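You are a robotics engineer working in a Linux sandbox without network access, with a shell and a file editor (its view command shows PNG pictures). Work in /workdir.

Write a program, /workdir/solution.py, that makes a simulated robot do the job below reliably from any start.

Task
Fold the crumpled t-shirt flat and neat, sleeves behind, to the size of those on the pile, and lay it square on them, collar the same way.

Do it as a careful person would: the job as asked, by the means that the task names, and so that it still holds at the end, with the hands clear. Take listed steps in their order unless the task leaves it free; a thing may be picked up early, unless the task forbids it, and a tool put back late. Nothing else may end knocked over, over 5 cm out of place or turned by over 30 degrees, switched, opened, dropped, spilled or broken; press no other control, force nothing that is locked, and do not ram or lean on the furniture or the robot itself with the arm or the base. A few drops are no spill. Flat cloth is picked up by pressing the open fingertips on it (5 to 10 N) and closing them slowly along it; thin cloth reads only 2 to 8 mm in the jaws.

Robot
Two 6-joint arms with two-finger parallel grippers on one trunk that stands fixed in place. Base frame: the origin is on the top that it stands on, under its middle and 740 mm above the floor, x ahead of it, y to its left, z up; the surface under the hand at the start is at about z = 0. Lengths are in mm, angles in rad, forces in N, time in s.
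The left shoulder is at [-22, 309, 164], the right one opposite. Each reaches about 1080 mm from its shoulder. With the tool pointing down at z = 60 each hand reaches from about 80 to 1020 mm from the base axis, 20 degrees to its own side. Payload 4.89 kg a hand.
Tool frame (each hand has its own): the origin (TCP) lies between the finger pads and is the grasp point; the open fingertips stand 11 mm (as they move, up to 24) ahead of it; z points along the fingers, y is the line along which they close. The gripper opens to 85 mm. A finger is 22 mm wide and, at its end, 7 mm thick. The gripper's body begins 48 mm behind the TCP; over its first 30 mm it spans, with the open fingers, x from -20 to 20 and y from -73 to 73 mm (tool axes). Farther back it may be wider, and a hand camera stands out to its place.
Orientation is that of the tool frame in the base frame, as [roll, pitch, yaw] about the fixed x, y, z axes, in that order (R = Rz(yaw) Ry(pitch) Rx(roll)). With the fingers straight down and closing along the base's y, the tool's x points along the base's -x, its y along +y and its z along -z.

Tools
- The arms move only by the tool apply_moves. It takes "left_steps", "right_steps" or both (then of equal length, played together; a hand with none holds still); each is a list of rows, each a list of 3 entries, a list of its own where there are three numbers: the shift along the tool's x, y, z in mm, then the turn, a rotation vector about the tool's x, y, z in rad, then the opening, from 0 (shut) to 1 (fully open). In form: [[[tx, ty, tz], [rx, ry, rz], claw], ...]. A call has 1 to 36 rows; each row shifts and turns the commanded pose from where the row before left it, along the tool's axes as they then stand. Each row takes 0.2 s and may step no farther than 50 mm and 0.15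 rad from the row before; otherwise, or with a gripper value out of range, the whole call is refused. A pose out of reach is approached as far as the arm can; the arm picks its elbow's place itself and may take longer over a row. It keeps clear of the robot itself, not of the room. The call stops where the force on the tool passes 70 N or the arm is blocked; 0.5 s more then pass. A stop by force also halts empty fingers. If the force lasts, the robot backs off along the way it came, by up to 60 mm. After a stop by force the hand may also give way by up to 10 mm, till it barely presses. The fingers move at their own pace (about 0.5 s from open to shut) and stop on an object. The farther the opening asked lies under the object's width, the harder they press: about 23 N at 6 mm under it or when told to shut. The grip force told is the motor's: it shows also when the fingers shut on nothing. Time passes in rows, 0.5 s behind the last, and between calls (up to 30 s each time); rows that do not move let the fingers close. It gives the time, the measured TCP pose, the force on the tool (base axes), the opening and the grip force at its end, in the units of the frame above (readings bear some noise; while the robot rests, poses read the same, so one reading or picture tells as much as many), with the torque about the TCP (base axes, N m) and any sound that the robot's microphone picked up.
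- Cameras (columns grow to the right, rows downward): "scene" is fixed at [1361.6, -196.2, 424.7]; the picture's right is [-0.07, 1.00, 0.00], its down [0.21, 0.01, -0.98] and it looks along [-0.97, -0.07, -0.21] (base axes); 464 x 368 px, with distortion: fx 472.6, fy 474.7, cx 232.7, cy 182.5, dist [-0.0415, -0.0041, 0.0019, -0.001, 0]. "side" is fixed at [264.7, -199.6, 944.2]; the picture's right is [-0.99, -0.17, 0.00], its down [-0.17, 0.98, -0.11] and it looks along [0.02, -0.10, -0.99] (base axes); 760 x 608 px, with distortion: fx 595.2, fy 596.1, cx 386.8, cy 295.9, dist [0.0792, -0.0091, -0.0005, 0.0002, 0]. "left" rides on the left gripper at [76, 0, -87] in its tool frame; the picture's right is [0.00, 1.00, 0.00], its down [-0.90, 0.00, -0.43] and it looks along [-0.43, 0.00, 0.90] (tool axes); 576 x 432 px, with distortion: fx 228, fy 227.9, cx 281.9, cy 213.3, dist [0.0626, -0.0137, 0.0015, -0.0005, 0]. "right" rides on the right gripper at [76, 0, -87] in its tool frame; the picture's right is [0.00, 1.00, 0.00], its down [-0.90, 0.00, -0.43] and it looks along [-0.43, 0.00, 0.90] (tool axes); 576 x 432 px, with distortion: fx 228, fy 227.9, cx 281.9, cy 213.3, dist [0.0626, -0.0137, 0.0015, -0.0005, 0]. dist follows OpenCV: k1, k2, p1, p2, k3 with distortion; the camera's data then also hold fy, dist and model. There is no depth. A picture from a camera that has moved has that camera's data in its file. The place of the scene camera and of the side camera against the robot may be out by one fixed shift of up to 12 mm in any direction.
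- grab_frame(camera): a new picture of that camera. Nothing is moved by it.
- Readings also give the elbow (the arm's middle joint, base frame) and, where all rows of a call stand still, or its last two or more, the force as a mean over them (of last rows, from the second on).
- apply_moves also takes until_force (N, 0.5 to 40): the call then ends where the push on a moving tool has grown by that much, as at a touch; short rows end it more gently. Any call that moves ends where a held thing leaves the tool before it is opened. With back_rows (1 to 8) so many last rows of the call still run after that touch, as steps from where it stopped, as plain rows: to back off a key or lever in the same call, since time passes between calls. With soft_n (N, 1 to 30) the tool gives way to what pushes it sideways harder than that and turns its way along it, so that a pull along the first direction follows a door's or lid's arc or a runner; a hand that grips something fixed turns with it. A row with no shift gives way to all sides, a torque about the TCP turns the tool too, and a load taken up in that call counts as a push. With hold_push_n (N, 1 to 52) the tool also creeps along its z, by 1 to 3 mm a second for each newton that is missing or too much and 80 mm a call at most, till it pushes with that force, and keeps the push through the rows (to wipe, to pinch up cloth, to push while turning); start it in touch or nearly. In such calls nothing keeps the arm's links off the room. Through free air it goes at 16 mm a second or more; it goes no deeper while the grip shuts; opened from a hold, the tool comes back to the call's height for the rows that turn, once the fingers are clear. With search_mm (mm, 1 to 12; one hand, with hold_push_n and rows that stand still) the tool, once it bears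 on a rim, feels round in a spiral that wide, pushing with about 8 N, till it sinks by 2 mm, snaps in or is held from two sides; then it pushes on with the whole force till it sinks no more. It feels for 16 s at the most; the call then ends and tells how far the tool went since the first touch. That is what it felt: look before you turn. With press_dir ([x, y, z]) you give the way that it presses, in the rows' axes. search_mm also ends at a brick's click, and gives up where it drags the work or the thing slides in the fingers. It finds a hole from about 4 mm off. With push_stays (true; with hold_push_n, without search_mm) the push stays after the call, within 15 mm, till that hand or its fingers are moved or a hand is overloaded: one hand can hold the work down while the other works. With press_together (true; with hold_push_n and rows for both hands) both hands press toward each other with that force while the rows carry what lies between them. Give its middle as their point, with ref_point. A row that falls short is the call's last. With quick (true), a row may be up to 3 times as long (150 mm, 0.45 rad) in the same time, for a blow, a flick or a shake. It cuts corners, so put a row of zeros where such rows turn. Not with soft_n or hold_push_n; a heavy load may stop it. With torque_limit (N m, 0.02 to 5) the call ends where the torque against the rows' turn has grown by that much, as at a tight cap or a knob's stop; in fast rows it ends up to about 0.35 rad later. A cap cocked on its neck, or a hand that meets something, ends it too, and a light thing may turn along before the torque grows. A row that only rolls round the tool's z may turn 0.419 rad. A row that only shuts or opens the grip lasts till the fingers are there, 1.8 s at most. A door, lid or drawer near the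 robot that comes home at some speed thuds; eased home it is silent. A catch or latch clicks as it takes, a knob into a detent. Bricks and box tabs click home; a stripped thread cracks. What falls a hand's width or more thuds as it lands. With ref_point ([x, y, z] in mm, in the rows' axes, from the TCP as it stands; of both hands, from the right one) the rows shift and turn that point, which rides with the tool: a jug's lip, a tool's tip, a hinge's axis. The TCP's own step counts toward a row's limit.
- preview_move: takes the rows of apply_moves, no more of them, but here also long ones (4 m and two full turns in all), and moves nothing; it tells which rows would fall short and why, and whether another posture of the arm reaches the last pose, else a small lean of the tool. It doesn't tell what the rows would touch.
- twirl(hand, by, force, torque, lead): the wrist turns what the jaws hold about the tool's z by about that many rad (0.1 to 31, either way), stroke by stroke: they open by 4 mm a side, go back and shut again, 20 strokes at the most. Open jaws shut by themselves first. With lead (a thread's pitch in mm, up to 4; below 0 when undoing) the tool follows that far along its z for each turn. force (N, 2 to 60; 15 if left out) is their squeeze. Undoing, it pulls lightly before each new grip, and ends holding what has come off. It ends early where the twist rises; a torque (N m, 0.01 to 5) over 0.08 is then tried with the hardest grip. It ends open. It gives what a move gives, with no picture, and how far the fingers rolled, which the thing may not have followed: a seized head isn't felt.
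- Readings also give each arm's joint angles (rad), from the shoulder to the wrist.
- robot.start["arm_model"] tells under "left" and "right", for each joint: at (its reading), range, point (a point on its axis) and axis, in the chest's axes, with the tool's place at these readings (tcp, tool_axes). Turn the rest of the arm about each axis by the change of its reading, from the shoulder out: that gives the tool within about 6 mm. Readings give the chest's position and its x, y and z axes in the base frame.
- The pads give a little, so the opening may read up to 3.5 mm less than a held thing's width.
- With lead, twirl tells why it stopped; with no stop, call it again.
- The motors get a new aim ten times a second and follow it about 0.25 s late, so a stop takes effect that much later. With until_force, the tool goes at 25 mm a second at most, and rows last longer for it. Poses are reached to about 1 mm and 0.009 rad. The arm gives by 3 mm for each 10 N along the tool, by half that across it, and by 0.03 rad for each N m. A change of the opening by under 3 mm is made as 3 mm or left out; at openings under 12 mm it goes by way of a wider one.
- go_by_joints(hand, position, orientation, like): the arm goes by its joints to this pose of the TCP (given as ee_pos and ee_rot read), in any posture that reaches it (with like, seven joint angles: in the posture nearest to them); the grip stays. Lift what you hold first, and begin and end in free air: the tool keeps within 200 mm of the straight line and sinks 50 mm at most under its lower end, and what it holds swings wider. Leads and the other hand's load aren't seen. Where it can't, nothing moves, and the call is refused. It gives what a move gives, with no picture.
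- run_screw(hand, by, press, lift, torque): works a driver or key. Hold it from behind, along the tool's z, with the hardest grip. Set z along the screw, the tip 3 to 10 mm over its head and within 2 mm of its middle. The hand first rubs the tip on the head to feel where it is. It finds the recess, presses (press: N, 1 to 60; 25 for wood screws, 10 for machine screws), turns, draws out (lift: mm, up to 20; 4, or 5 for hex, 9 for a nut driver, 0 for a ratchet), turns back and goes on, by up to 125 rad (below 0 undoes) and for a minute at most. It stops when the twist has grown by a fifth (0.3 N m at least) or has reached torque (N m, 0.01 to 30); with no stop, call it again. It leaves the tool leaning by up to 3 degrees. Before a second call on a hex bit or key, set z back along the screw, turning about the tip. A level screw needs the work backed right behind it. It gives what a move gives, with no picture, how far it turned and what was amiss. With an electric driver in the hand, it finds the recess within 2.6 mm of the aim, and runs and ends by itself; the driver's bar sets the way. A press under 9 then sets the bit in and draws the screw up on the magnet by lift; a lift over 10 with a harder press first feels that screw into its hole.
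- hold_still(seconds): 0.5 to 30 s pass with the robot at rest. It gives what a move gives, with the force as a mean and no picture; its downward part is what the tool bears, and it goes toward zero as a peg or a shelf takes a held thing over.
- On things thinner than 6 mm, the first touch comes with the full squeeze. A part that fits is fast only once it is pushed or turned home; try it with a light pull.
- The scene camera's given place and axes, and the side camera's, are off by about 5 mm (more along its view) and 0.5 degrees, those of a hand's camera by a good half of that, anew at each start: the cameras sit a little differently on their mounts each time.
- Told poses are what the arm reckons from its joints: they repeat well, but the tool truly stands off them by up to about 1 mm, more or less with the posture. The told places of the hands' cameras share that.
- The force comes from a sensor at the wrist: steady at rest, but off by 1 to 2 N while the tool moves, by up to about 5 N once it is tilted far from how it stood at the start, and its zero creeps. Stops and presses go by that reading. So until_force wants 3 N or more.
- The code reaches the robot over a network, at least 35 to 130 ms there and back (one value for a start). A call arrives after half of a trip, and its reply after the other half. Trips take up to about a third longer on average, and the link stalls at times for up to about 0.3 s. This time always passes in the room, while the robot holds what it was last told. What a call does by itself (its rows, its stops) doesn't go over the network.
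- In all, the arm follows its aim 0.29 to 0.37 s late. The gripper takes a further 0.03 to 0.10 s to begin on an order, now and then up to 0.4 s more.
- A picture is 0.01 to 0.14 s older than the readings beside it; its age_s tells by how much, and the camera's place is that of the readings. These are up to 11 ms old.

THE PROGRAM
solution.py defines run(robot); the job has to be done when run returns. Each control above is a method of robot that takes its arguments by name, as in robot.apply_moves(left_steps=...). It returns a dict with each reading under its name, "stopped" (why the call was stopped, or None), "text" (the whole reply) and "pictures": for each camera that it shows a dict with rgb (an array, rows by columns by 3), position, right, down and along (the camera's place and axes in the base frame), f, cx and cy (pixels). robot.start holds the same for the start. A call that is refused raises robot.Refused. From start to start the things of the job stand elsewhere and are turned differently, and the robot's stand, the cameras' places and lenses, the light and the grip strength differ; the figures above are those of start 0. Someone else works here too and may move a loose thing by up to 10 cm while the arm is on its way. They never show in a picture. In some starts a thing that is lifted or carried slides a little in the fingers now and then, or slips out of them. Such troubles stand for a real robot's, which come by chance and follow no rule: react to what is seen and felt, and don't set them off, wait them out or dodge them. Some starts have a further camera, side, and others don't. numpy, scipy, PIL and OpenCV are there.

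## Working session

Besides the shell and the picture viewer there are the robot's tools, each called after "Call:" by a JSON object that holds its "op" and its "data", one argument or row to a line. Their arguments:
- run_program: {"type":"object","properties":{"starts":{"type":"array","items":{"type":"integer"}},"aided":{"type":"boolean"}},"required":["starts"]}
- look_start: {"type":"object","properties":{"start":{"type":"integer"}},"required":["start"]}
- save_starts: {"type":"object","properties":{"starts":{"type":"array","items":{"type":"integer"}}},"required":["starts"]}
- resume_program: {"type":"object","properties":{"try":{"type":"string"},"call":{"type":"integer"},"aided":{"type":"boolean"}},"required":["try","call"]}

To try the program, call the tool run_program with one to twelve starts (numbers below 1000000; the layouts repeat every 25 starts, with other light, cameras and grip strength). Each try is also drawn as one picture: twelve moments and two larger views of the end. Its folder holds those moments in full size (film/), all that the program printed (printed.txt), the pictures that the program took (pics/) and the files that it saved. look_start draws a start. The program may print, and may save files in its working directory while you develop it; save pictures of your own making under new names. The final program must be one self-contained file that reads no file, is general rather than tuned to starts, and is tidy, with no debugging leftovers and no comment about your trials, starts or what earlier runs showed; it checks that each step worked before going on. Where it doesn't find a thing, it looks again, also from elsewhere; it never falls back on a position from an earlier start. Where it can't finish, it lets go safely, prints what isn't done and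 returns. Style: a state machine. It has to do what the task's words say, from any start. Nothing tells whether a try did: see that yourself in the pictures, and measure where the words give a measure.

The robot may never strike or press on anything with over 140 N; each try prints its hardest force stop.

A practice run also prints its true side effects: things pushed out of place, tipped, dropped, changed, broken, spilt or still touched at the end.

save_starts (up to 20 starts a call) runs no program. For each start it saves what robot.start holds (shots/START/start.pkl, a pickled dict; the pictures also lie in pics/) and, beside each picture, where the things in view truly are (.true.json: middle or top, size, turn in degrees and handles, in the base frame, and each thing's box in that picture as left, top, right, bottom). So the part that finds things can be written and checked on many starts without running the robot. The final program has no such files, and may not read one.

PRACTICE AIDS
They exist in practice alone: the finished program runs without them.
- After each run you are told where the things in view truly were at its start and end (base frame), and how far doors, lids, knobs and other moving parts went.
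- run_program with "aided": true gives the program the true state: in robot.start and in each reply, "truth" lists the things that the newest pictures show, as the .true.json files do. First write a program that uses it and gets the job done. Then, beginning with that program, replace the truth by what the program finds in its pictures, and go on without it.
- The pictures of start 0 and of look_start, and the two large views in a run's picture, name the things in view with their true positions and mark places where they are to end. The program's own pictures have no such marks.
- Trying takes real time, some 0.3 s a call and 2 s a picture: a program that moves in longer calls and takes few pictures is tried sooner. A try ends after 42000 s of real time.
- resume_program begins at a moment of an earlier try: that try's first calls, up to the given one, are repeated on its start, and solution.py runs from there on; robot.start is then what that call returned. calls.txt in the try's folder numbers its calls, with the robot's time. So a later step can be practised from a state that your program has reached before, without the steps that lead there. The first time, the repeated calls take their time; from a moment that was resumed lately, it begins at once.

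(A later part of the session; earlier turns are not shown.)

```bash
cd /workdir; cat src/see.py
```

```text
class Outline:
    """A t-shirt's outline, flat or folded down to a size: u across from the middle, v down from the collar's tips."""
    LENGTH, HALF, NECK = 660.0, 236.0, (0.0, 17.0)
    SIDE = np.array([(0, 17), (45, 12), (78, 0), (93, 18), (206, 68), (365, 185), (277, 307), (HALF, 283), (HALF, LENGTH)])
    CELL, LOW = 4.0, np.array([-1000.0, -700.0])
    AROUND = np.stack(np.meshgrid(*[[0, -1, 1]] * 3), -1).reshape(-1, 3) * [1 / 280, 1, 1]

    def __init__(self, width=None, length=LENGTH):
        side = self.SIDE if width is None else np.r_[self.SIDE[:4], [(width / 2, self.top(width / 2)), (width / 2, length)]]
        self.corners = np.r_[side, side[:0:-1] * [-1, 1]]
        inside = np.zeros((2000, 2000), np.uint8)
        cv2.fillPoly(inside, [np.round(self.corners - self.LOW).astype(np.int32)], 1)
        self.field = np.ascontiguousarray(signed_distance(inside)[::int(self.CELL), ::int(self.CELL)])

    def outside(self, u, v):
        """How far points lie outside the outline; below zero within it."""
        column, row = (((np.atleast_2d(w) - low) / self.CELL).astype(np.float32) for w, low in zip((u, v), self.LOW))
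        return cv2.remap(self.field, column, row, cv2.INTER_LINEAR, borderMode=cv2.BORDER_REPLICATE)

    @classmethod
    def top(cls, u):
        return float(np.interp(abs(u), cls.SIDE[:6, 0], cls.SIDE[:6, 1]))

    @staticmethod
    def material(poses, spots):
        """The (u, v) of spots; a pose is the shirt's turn and the (u, v) of the spots' origin."""
        turn, u, v = (np.reshape(poses, (-1, 3))[:, k, None].astype(np.float32) for k in range(3))
        a, b = np.asarray(spots, np.float32).reshape(-1, 2).T
        return u + b * np.cos(turn) + a * np.sin(turn), v + b * np.sin(turn) - a * np.cos(turn)

    @staticmethod
    def spots(pose, points):
        du, dv = (np.reshape(points, (-1, 2)) - pose[1:]).T
        return np.c_[du * math.sin(pose[0]) - dv * math.cos(pose[0]), du * math.cos(pose[0]) + dv * math.sin(pose[0])]

    def settle(self, pose, spots, weights, stiffness=0.0, steps=(8, 6, 4, 3, 2, 1, 1)):
        """The pose near a given one that best lays the outline on spots of a border."""
        first = pose
        for step in steps:
            tries = pose + self.AROUND * step
            costs = np.minimum(np.abs(self.outside(*self.material(tries, spots))), 10 + 2 * step) @ weights
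            pose = tries[np.argmin(costs / weights.sum() + stiffness * np.abs(tries - first) @ [280, 1, 1])]
        return pose


class Frame:
    """Axes on the table: a along a line, b to its right."""

    def __init__(self, origin, along):
        self.origin, self.along = np.asarray(origin, float), unit(along)
        self.across, self.stretch = self.along[::-1] * [1, -1], 1.0

    def local(self, places):
        return (np.reshape(places, (-1, 2)) - self.origin) @ np.array([self.along / self.stretch, self.across]).T

    def world(self, spots):
        return self.origin + np.reshape(spots, (-1, 2)) @ np.array([self.along * self.stretch, self.across])


class Sight:
    """What one look shows of the loose shirt: where it lies, and where the table is bare."""

    def __init__(self, plan, cloth, known):
        self.plan, self.cloth = plan, cloth
        self.bare = known & (1 - cloth)
        self.gap = signed_distance(cloth) * plan.CELL
        self.middle = plan.xy[cloth > 0].mean(0)
        self.rim = plan.places(rim(cloth))
        self.border = self.rim[plan.sample(cv2.erode(known | cloth, disc(3)), self.rim) > 0]
        self.area = float(cloth.sum()) * plan.CELL ** 2

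    def depth(self, places):
        return -self.plan.sample(self.gap, places)

    def inward(self, place, depth):
        """The nearest place that lies so deep within the cloth, and the way in."""
        deep = self.plan.xy[self.gap <= -min(depth, -self.gap.min())]
        grip = deep[np.argmin(np.linalg.norm(deep - place, axis=1))].astype(float)
        cloth = self.plan.xy[self.cloth > 0]
        return grip, heading(cloth[np.linalg.norm(cloth - grip, axis=1) < 90].mean(0) - place)

    def shows_front(self, places):
        """Whether the print or the deep curve of the front's neck band is seen; places maps (u, v) to the table."""
        turns = np.linspace(-0.9, 0.9, 34)
        band = np.concatenate([np.c_[wide * np.sin(turns), 5 + deep * np.cos(turns)] for wide, deep in ((84, 90), (66, 70))])
        darkness = max(-self.plan.sample(self.plan.grain, places(band + shift)).mean() for shift in np.mgrid[-6:7:3, -10:11:2].reshape(2, -1).T)
        chest = cv2.fillConvexPoly(np.zeros_like(self.cloth), self.plan.pixels(places([(-120, 130), (120, 130), (120, 250), (-120, 250)])), 1)
        printed = ((chest > 0) & (self.gap < -8) & (self.plan.tint < 0.5) & self.plan.seen).sum() * self.plan.CELL ** 2
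        self.signs = darkness * 1000, printed
        return bool(darkness > 0.0115 or printed > 100)


FLAT = Outline()
Grip = namedtuple("Grip", "point place half cost")


class Lay:
    """The outline fitted to a shirt that lies folded over once, along the line that it was held by."""
    MIRROR, STRETCHES = np.array([[1, 1], [1, -1]]), (0.97, 0.985, 1.0, 1.015, 1.03, 1.045)

    def __init__(self, sight, held):
        """held are the places where the hands let go."""
        self.sight = sight
        self.crease = self.find_crease(held)
        sparse = np.zeros(sight.cloth.shape, bool)
        sparse[::18, ::18] = True
        groups = [sight.border[::max(1, len(sight.border) // 130)], sight.plan.xy[sparse & (sight.gap < -12)],
                  sight.plan.xy[sparse & (sight.bare > 0) & (sight.gap > 12) & (sight.gap < 170)]]
        groups = [spots[spots[:, 1] > 18] for spots in map(self.crease.local, groups)]
        self.kind = np.concatenate([np.full(len(spots), k) for k, spots in enumerate(groups)])
        self.spots = np.concatenate(groups)
        self.held = self.crease.local(held) * [1, 0]
        nearest = np.linalg.norm(self.spots[:, None] - self.held, axis=2).min(1)
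        weights = np.interp(nearest, [60, 200], [0.3, 1.0]) * np.array([1.0, 0.5, 0.5])[self.kind]
        self.weights = (weights / max(weights[self.kind == 0].sum(), 1)).astype(np.float32)
        self.halves, self.misfit = self.search() if len(groups[0]) > 20 else (np.zeros((2, 3)), 9.0)
        self.collar = None
        collar, support = self.fitted(Outline.NECK, range(-60, 61, 15), 0.0)
        if support > 0.65:
            self.collar = collar

    def find_crease(self, held):
        crease = Frame(np.mean(held, axis=0), np.subtract(*held))
        for band in (70, 25, 10):
            a, b = crease.local(self.sight.border).T
            on = (np.abs(a) < dist(*held) / 2 - 50) & (np.abs(b) < band)
            if on.sum() > 30:
                slope, offset = np.polyfit(a[on], b[on], 1)
                crease = Frame(crease.origin + offset * crease.across, crease.along + slope * crease.across)
        return crease

    def misfits(self, halves, stretch, cap, step=1):
        """How badly each pair of poses, for the half as it lies and the half folded over, explains the sight."""
        spots, kind = self.spots[::step] / [stretch, 1], self.kind[::step]
        out = np.minimum(*(FLAT.outside(*FLAT.material(halves[:, k], spots * self.MIRROR[k])) for k in (0, 1)))
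        wrong = np.maximum(out * (kind != 2), -out * (kind != 1))
        loose = np.clip(FLAT.outside(*FLAT.material(halves.mean(1), self.held)) - 30, 0, 100).sum(1)
        apart = np.abs(halves[:, 0] - halves[:, 1]) @ [280, 1, 1]
        return np.minimum(wrong, cap) @ self.weights[::step] * step / cap + loose / 400 + apart / 1000 + abs(stretch - 1) / 2

    def refine(self, halves, stretch, rounds):
        moves = np.concatenate([Outline.AROUND[:, None] * np.array(which)[:, None] for which in ((1, 1), (1, 0), (0, 1))])
        for step, cap, keep in rounds:
            tries = halves[:keep, None] + moves * step
            costs = self.misfits(tries.reshape(-1, 2, 3), stretch, cap).reshape(len(tries), -1)
            halves = tries[range(len(tries)), costs.argmin(1)][np.argsort(costs.min(1))]
        return float(costs.min()), stretch, halves

    def search(self):
        """Tries all poses coarsely, then refines the best with the shirt a little longer or shorter."""
        grid = np.meshgrid(np.radians(np.arange(-180, 180, 6)), np.arange(0, 250, 25), np.arange(50, 660, 25))
        halves = np.stack(grid, -1).reshape(-1, 1, 3).repeat(2, axis=1)
        halves = halves[np.argsort(self.misfits(halves, 1.0, 45, 2))]
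        halves = self.refine(halves, 1.0, ((14, 40, 120), (12, 35, 100), (10, 30, 70), (8, 30, 50)))[2]
        rounds = ((12, 25, 24), (8, 25, 16), (8, 25, 10), (6, 25, 8), (4, 25, 5), (4, 25, 3), (2, 25, 2), (2, 25, 1), (1, 25, 1))
        misfit, self.crease.stretch, halves = min(self.refine(halves, stretch, rounds) for stretch in self.STRETCHES)
        self.held[:, 0] /= self.crease.stretch
        return halves[0], misfit

    def half_of(self, point):
        return int(sum(FLAT.spots(pose, point)[0, 1] for pose in self.halves) < 0)

    def on_half(self, half, pose, points):
        return self.crease.world(FLAT.spots(pose, points) * self.MIRROR[half])

    def place(self, point, pose=None):
        half = self.half_of(point)
        return self.on_half(half, self.halves[half] if pose is None else pose, point)[0]

    def fitted(self, point, shifts=(0,), stiffness=0.06):
        """The pose by the border round one point alone, and how much of that border bears it out."""
        half = self.half_of(point)
        pose = self.collar if self.collar is not None and half == self.half_of(Outline.NECK) else self.halves[half]
        centre = FLAT.spots(pose, point)[0]
        spots = self.crease.local(self.sight.border)
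        spots = spots[spots[:, 1] > 18] * self.MIRROR[half] - centre
        if len(spots) == 0:
            return pose, 0.0
        weights = np.exp(-(np.sum(spots ** 2, axis=1) / 140 ** 2) ** 2) + 1e-6
        poses = [FLAT.settle(np.r_[pose[0], point] + [0, shift, 0], spots, weights, stiffness) for shift in shifts]
        off = np.abs(FLAT.outside(*FLAT.material(poses, spots)))
        best = np.argmin(np.minimum(off, 12) @ weights)
        return np.r_[poses[best][0], np.ravel(FLAT.material(poses[best], -centre))], (off[best] < 7) @ weights * Plan.CELL / 250

    def locate(self, point):
        pose, support = self.fitted(point)
        return self.place(point, pose), support

    def grip(self, point):
        """A pinch at a point of the shirt, if nothing but that part of it would be caught."""
        place, support = self.locate(point)
        a, b = self.crease.local(place)[0]
        other = 1 - self.half_of(point)
        clear = FLAT.outside(*FLAT.material(self.halves[other], [a, b] * self.MIRROR[other]))[0, 0]
        if b < 40 or clear < 4 or support < 0.35 or self.sight.depth(place)[0] < 4:
            return None
        return Grip(point, place, 1 - other, 60 * max(0.0, 0.7 - support) + 1.2 * max(0.0, 26 - clear))

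    def way(self, grip, step):
        """The heading of a step in (u, v) from a grip."""
        return heading(np.subtract(*self.on_half(grip.half, self.halves[grip.half], [step, (0, 0)])))

    def chest(self, points):
        """Where points of the half with the collar lie."""
        half = self.half_of(Outline.NECK)
        return self.on_half(half, self.halves[half] if self.collar is None else self.collar, points)


def median(values, otherwise):
    return float(np.median(values)) if len(values) else otherwise


def sides(sight, frame, first, last):
    """Where the cloth's two sides lie across some axes, over a stretch along them; nan for a side that is not seen."""
    a, b = frame.local(sight.border).T
    return np.array([median(b[(a > first) & (a < last) & (way * b > 100)], math.nan) for way in (1, -1)])


class End:
    """A straight end of the shirt's body, the hem or a fold: axes with a from its middle into the cloth."""
    SLACK = 40.0

    def __init__(self, sight, into, depth):
        """into is roughly the way into the cloth, depth how far in its sides lie open."""
        def outermost(frame):
            a = frame.local(sight.border)[:, 0]
            return a < a.min() + 14

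        frame = max((Frame(sight.middle, direction(into + turn)) for turn in np.arange(-0.5, 0.5, 0.01)), key=lambda f: outermost(f).sum())
        on = outermost(frame)
        for _ in range(3 if on.sum() > 40 else 0):
            a, b = frame.local(sight.border).T
            slope, offset = np.polyfit(b[on], a[on], 1)
            frame = Frame(frame.origin + offset * frame.along, frame.along - slope * frame.across)
            on = np.abs(frame.local(sight.border)[:, 0]) < 7
        self.straight = on.sum() * Plan.CELL
        plus, minus = sides(sight, frame, 15, depth)
        self.width = plus - minus
        self.frame = Frame(frame.origin + np.nan_to_num((plus + minus) / 2) * frame.across, frame.along)

    def is_whole(self):
        return abs(self.width - 2 * Outline.HALF) < self.SLACK and self.straight > 220


class Doubled:
    """The shirt folded across once, the chest on top: its fold, and the chest's pose by the shoulders' outline."""

    def __init__(self, sight, length):
        self.fold = End(sight, 0.0, 55)
        spots = self.fold.frame.local(sight.border)
        spots = spots[(spots[:, 0] > length - 110) & (np.abs(spots[:, 1]) < 185)]
        self.pose, self.misfit = np.array([0.0, 0.0, length]), math.inf
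        if len(spots) > 50:
            self.pose = FLAT.settle(self.pose, spots, np.ones(len(spots)), steps=(10, 8, 6, 6, 4, 3, 2, 2, 1, 1, 1))
            self.misfit = float(np.minimum(np.abs(FLAT.outside(*FLAT.material(self.pose, spots))), 30).mean())
        self.skew, self.aside, self.length = self.pose

    def places(self, points):
        return self.fold.frame.world(FLAT.spots(self.pose, points))


class Packet:
    """A folded shirt's silhouette: its size, and axes with a from the collar's tips to the far end."""

    def __init__(self, sight, along=None):
        middle, sides, angle = cv2.minAreaRect(sight.rim.astype(np.float32))
        ways = [direction(math.radians(angle) + k * QUARTER) for k in range(4)]
        ways = ways[int(sides[0] < sides[1])::2] if along is None else [max(ways, key=lambda way: way @ along)]
        border = sight.border if len(sight.border) > 50 else sight.rim
        self.misfit, self.frame, self.width, self.length = min((self.fit(border, middle, way) for way in ways), key=lambda f: f[0])
        self.border = self.frame.local(border)
        a, b = self.border.T
        self.bulge = float(max(np.abs(b).max() - self.width / 2, a.max() - self.length, -a.min()))

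    @property
    def middle(self):
        return self.frame.world([self.length / 2, 0])[0]

    @staticmethod
    def fit(border, middle, way):
        frame = Frame(middle, way)
        for _ in range(2):
            a, b = frame.local(border).T
            sides = [(side * b > 0.3 * np.ptp(b)) & (a > a.min() + 70) & (a < a.max() - 25) for side in (1, -1)]
            if min(on.sum() for on in sides) < 12:
                return math.inf, frame, 0.0, 0.0
            lines = [np.polyfit(a[on], b[on], 1) for on in sides]
            slope, offset = np.mean(lines, axis=0)
            frame = Frame(frame.origin + offset * frame.across, frame.along + slope * frame.across)
        width = float(lines[0][1] - lines[1][1])
        a, b = frame.local(border).T
        top = (a < a.min() + 70) & (np.abs(b) < width / 2 - 15)
        shoulders = median(a[top] - [Outline.top(u) for u in b[top]], a.min())
        length = median(a[(a > a.max() - 50) & (np.abs(b) < width / 2 - 25)], a.max()) - shoulders
        frame = Frame(frame.origin + shoulders * frame.along, frame.along)
        a, b = frame.local(border).T
        return float(np.abs(Outline(width, length).outside(b, a)).mean()), frame, width, length
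```

```bash
cd /workdir; cat src/dev.py; echo -------; cat src/e11.py; echo ------; cat tools/b.sh tools/mm.sh
```

```text
import pickle, time
class Enough(Exception): pass
class DevRobot:
    def __init__(s,robot):
        s.limit=1e9; s.r=robot; s.start=dict(robot.start); s.start.setdefault('chest position',[0,0,164]); s.start.setdefault('arm_model',{h:{'point':[[60,y,0]]} for h,y in zip(HANDS,(420,-420))}); s.Refused=robot.Refused; s.t0=time.time(); s.f=open('log.txt','w'); s.n=0; s.last=dict(robot.start); s.tag=''; s.calls=0
    def log(s,*a): print(*a,file=s.f,flush=True)
    def shirt(s):
        t=[t for t in (s.last.get('truth') or []) if 'neck' in t]
        return t[0] if t else None
    def apply_moves(s,**kw):
        if s.last.get('time',0)>s.limit: raise Enough()
        rep=s.r.apply_moves(**kw); s.calls+=1
        s.last.update({k:v for k,v in rep.items() if k!='truth'})
        n=max(len(v) for k,v in kw.items() if k.endswith('steps'))
        f=lambda v:'['+' '.join('%.0f'%x for x in v)+']'
        g=lambda v:'['+' '.join('%.1f'%x for x in v)+']'
        s.log(f"#{s.calls} [{time.time()-s.t0:5.0f}] t={rep['time']} {s.tag} n={n} {'push' if 'hold_push_n' in kw else ''}",*[f"{h[0].upper()}{f(rep[h+'_ee_pos'])} w{rep[h+'_width']} F{g(rep[h+'_contact_force'])}" for h in HANDS], 'STOP '+rep['stopped'][:90] if rep['stopped'] else '')
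        known=('time','left_','right_','chest','left joints','right joints','stops so far','stopped in','hardest press')
        extra=[l for l in rep['text'].split('\n') if l and not l.startswith(known)]
        if extra: s.log('     text:',' | '.join(extra)[:500])
        return rep
    def grab_frame(s,camera):
        rep=s.r.grab_frame(camera=camera); s.calls+=1
        if rep.get('truth'): s.last['truth']=rep['truth']
        s.n+=1
        p=dict(rep['pictures'][camera]); p['state']={k:v for k,v in s.last.items() if k not in('pictures','text')}; p['camera']=camera
        p['png']=cv2.imencode('.png',np.asarray(p.pop('rgb')))[1]
        pickle.dump(p,open(f'p{s.n:03d}_{s.tag}_{camera}.pkl','wb'))
        t=s.shirt()
        s.log(f"#{s.calls} pic {s.n} {camera} {s.tag}",([[round(x) for x in c] for c in t['own_corners']+[t['neck']]],t['lies_open']) if t and rep.get('truth') else '')
        return rep
    def __getattr__(s,name):
        def call(**kw):
            s.calls+=1
            return getattr(s.r,name)(**kw)
        return call

def dev_top(plan,marks=(),label='',box=(0,620,-900,480),scale=1.0):
    im=np.clip(plan.colour*[215,208,190],0,255).astype('u1')
    i0,i1=[int((x-plan.LOW[0])/2) for x in box[:2]]; j0,j1=[int((y-plan.LOW[1])/2) for y in box[2:]]
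    im=im[i0:i1,j0:j1][::-1,::-1,::-1].copy()
    def px(p): return (int(((box[3]-p[1])/2-0.5)*scale),int(((box[1]-p[0])/2-0.5)*scale))
    for x in range(-300,1000,100):
        for y in range(-1100,800,100): cv2.circle(im,px((x,y)),1,(0,0,255),-1)
    for m in marks:
        if isinstance(m[0],str):
            cv2.circle(im,px(m[1]),3,m[2],1); cv2.putText(im,m[0],(px(m[1])[0]+4,px(m[1])[1]-3),0,0.4,m[2],1)
        else: cv2.polylines(im,[np.array([px(q) for q in m[0]])],True,m[1],1)
    cv2.putText(im,label,(4,14),0,0.45,(255,0,255),1)
    return im

STATES=('find_pile','survey','draw_out','lay_rope','take_tail','spread','take_shoulders','show_hem','take_hem','lay_by_hem','take_waist','fold_across','take_side','turn_about','stack','inspect','recover','unstack','mend')
def instrument(job,r,limit=1e9):
    count=[0]
    def wrapped(name,f):
        def g():
            r.tag=name
            if r.last.get('time',0)>limit and name in('draw_out',): raise Enough()
            r.log('--',name,'at call',r.calls); sight,pile=job.sight,job.pile
            nxt=None
            try: nxt=f()
            finally:
              try:
               if job.sight is not None and job.sight is not sight:
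                count[0]+=1; mk=[]; to=getattr(nxt,'tag',None); lab=f"{count[0]} t={r.last.get('time')} {name}>{to}"
                t=r.shirt(); S=job.sight
                if t: mk+=[(n,c,(0,255,255)) for n,c in zip(['HR','HL','SL','SR','N'],t['own_corners']+[t['neck']])]
                lay=job.lay
                if name=='survey' and lay:
                    O=FLAT.corners; O=np.concatenate([np.linspace(a,b,20) for a,b in zip(O,np.roll(O,-1,0))])
                    mk.append(([lay.place(p) for p in O],(0,255,0)))
                    lab+=f' mis {lay.misfit:.2f} signs {np.round(getattr(S,"signs",0))} over {job.turned_over} {job.drawer}'
                    r.log('   halves',lay.halves.round(2).tolist(),lay.crease.stretch,'span',job.span)
                if to in('draw_out','take_shoulders'): mk+=[(h[0],p,(255,255,255)) for h,p in job.poses.items()]
                elif name!='survey': mk+=[(h[0],job.rig[h].pose,(255,255,255)) for h in HANDS if job.rig[h].holding]
                if name=='take_hem' and hasattr(job,'hem'):
                    e=job.hem; lab+=f' w {e.width:.0f} st {e.straight:.0f} at {e.frame.origin.round()} {math.degrees(heading(-e.frame.along)):.1f}'
                    mk.append((e.frame.world([(0,-236),(0,236),(75,236),(75,-236)]),(0,255,0)))
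                if name=='take_waist': lab+=f' sides {np.round(getattr(job,"sides",0))} depths {np.round(job.grip_depths)}'
                if name=='take_side' and job.doubled:
                    d=job.doubled; lab+=f' w {d.fold.width:.0f} st {d.fold.straight:.0f} l {d.length:.0f} sk {d.skew:.3f} as {d.aside:.0f} mis {d.misfit:.1f} sg {np.round(getattr(S,"signs",0))}'
                    mk.append((d.places(Outline(472,d.length).corners),(0,255,0)))
                    r.log('   fold',d.fold.frame.origin.round(),round(math.degrees(heading(d.fold.frame.along)),1))
                if name=='inspect' and getattr(job,'packet',None):
                    s=job.packet; lab+=f' w {s.width:.0f} l {s.length:.0f} bulge {s.bulge:.0f} mis {s.misfit:.1f} at {s.middle.round()} {math.degrees(heading(s.frame.along)):.1f}'
                    mk.append((s.frame.world(Outline(s.width,s.length).corners[:,::-1]),(0,255,0)))
                if job.pile: mk.append((job.pile.frame.world(Outline(job.pile.width,job.pile.length).corners[:,::-1]),(0,128,255)))
                r.log('  ',lab); cv2.imwrite(f'v{count[0]:02d}.jpg',dev_top(job.sight.plan,mk,lab))
               if job.pile is not pile:
                p=job.pile; r.log('   pile',p.frame.world([p.length/2,0]).round(),round(math.degrees(heading(p.frame.along)),1),round(p.width),round(p.length),'top',job.pile_top,'edge',job.edge)
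              except Exception:
                import traceback; r.log('DEVBUG',traceback.format_exc())
            return nxt
        g.tag=name
        return g
    for name in STATES:
        if hasattr(job,name): setattr(job,name,wrapped(name,getattr(job,name)))
LAY={(309,-197):0,(304,-154):1,(289,-202):2,(281,-151):3,(270,-202):4,(284,-181):5,(298,-200):6,(241,-172):7,(286,-156):8,(326,-277):9,(274,-186):10,(296,-235):11,(338,-174):12,(284,-185):13,(244,-181):14,(261,-191):15,(275,-183):16,(286,-202):17,(322,-139):18,(305,-229):19,(340,-270):20,(293,-207):21,(346,-225):22,(314,-205):23,(260,-186):24}
def layout(r):
    if not r.shirt(): return -1
    c=r.shirt()['centre']; return LAY[min(LAY,key=lambda k:dist(k,c))]

def dev_setup(job,y=292):
    job.edge=550.; job.pile_top=38.
    p=Packet.__new__(Packet); p.frame=Frame((163,y),(1,0)); p.width,p.length=279.,363.; job.pile=p
    plan=Plan([]); job.pile_patch=cv2.fillPoly(np.zeros(plan.seen.shape,np.uint8),[plan.pixels(p.frame.world(Outline(310,410).corners[:,::-1]-[20,0]))],1)
-------

def run(robot):
    r=DevRobot(robot); r.log(time.ctime()); r.limit=215
    job=Job(r); k=layout(r); End.SLACK=60.
    r.log('layout',k)
    def shots(*cams):
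        for c in cams:
            if c in r.start['pictures']: r.grab_frame(camera=c)
    def watch():
        if r.tag in('fold_across','turn_about'): shots('right','left','scene')
    job.watch=watch
    hang=job.hang
    def hung(y,z): hang(y,z); shots('scene')
    job.hang=hung
    job.is_square=lambda d: d.fold.straight>150 and d.misfit<14 and abs(d.length-job.pile.length)<60
    N=job.TO_AND_FRO
    V=[N[:4]+((236,257,0.7),(221,217,0.7),(115,200,0.6))+N[7:],
       N[:6]+((96,215,0.6),(-4,165,0.5),(-79,95,0.5),(-122,24,0.5)),
       N[:2]+((-94,270,0.1),(86,205,0.5),(245,190,0.7),(200,215,0.7),(96,205,0.6))+N[7:]]
    def stack():
        paths=[N,V[k%3],N] if r.last['time']<150 else [N]
        for t,path in enumerate(paths):
            if t: job.sweep([job.over_pile(*s) for s in((-80,130,0.4),(0,330,0.3),(-120,545,0),path[0])],[40,55,60,60])
            cuts=(1,4,5,7,9,len(path)) if t==0 else (1,len(path))
            for a,b in zip(cuts,cuts[1:]):
                job.sweep([job.over_pile(*s) for s in path[a:b]],[20 if j==len(path)-1 else job.PACE for j in range(a,b)])
                if b<len(path): shots('scene')
            shots('left','right','scene','side'); r.log('HELD',t,r.shirt())
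        job.let_go()
        return job.inspect
    job.stack=stack
    def inspect():
        x,y=job.pile.middle
        job.go({"left": [x+20,y-20,530], "right": [470,-150,330,-QUARTER*2]})
        r.hold_still(seconds=0.5)
        shots('left','right','scene','side')
        r.log('FINAL',r.shirt())
    job.inspect=inspect
    instrument(job,r,limit=72)
    try: job.run()
    except (Enough,GiveUp) as e: r.log('END',repr(e))
    except Exception:
        import traceback; r.log(traceback.format_exc()); print('crash')
    r.log(time.ctime())
------
cd /workdir; cat src/core.py src/see.py src/job.py src/dev.py src/${1:-e11}.py > build.py
# mm.sh STATE|- n1 n2 : run the mock on two starts
cd /workdir; st=$1; shift; [ $st = - ] && st=
for n in "$@"; do timeout 280 python tools/mock4.py $n $st > /tmp/m$n.txt 2>&1 & done; wait
for n in "$@"; do grep -v "TOUCH.*{('[a-z]*', 7): ([-0-9, ]*)}" /tmp/m$n.txt; grep -v '^#\|^--' /tmp/mock$n/log.txt | tail -22; done
```

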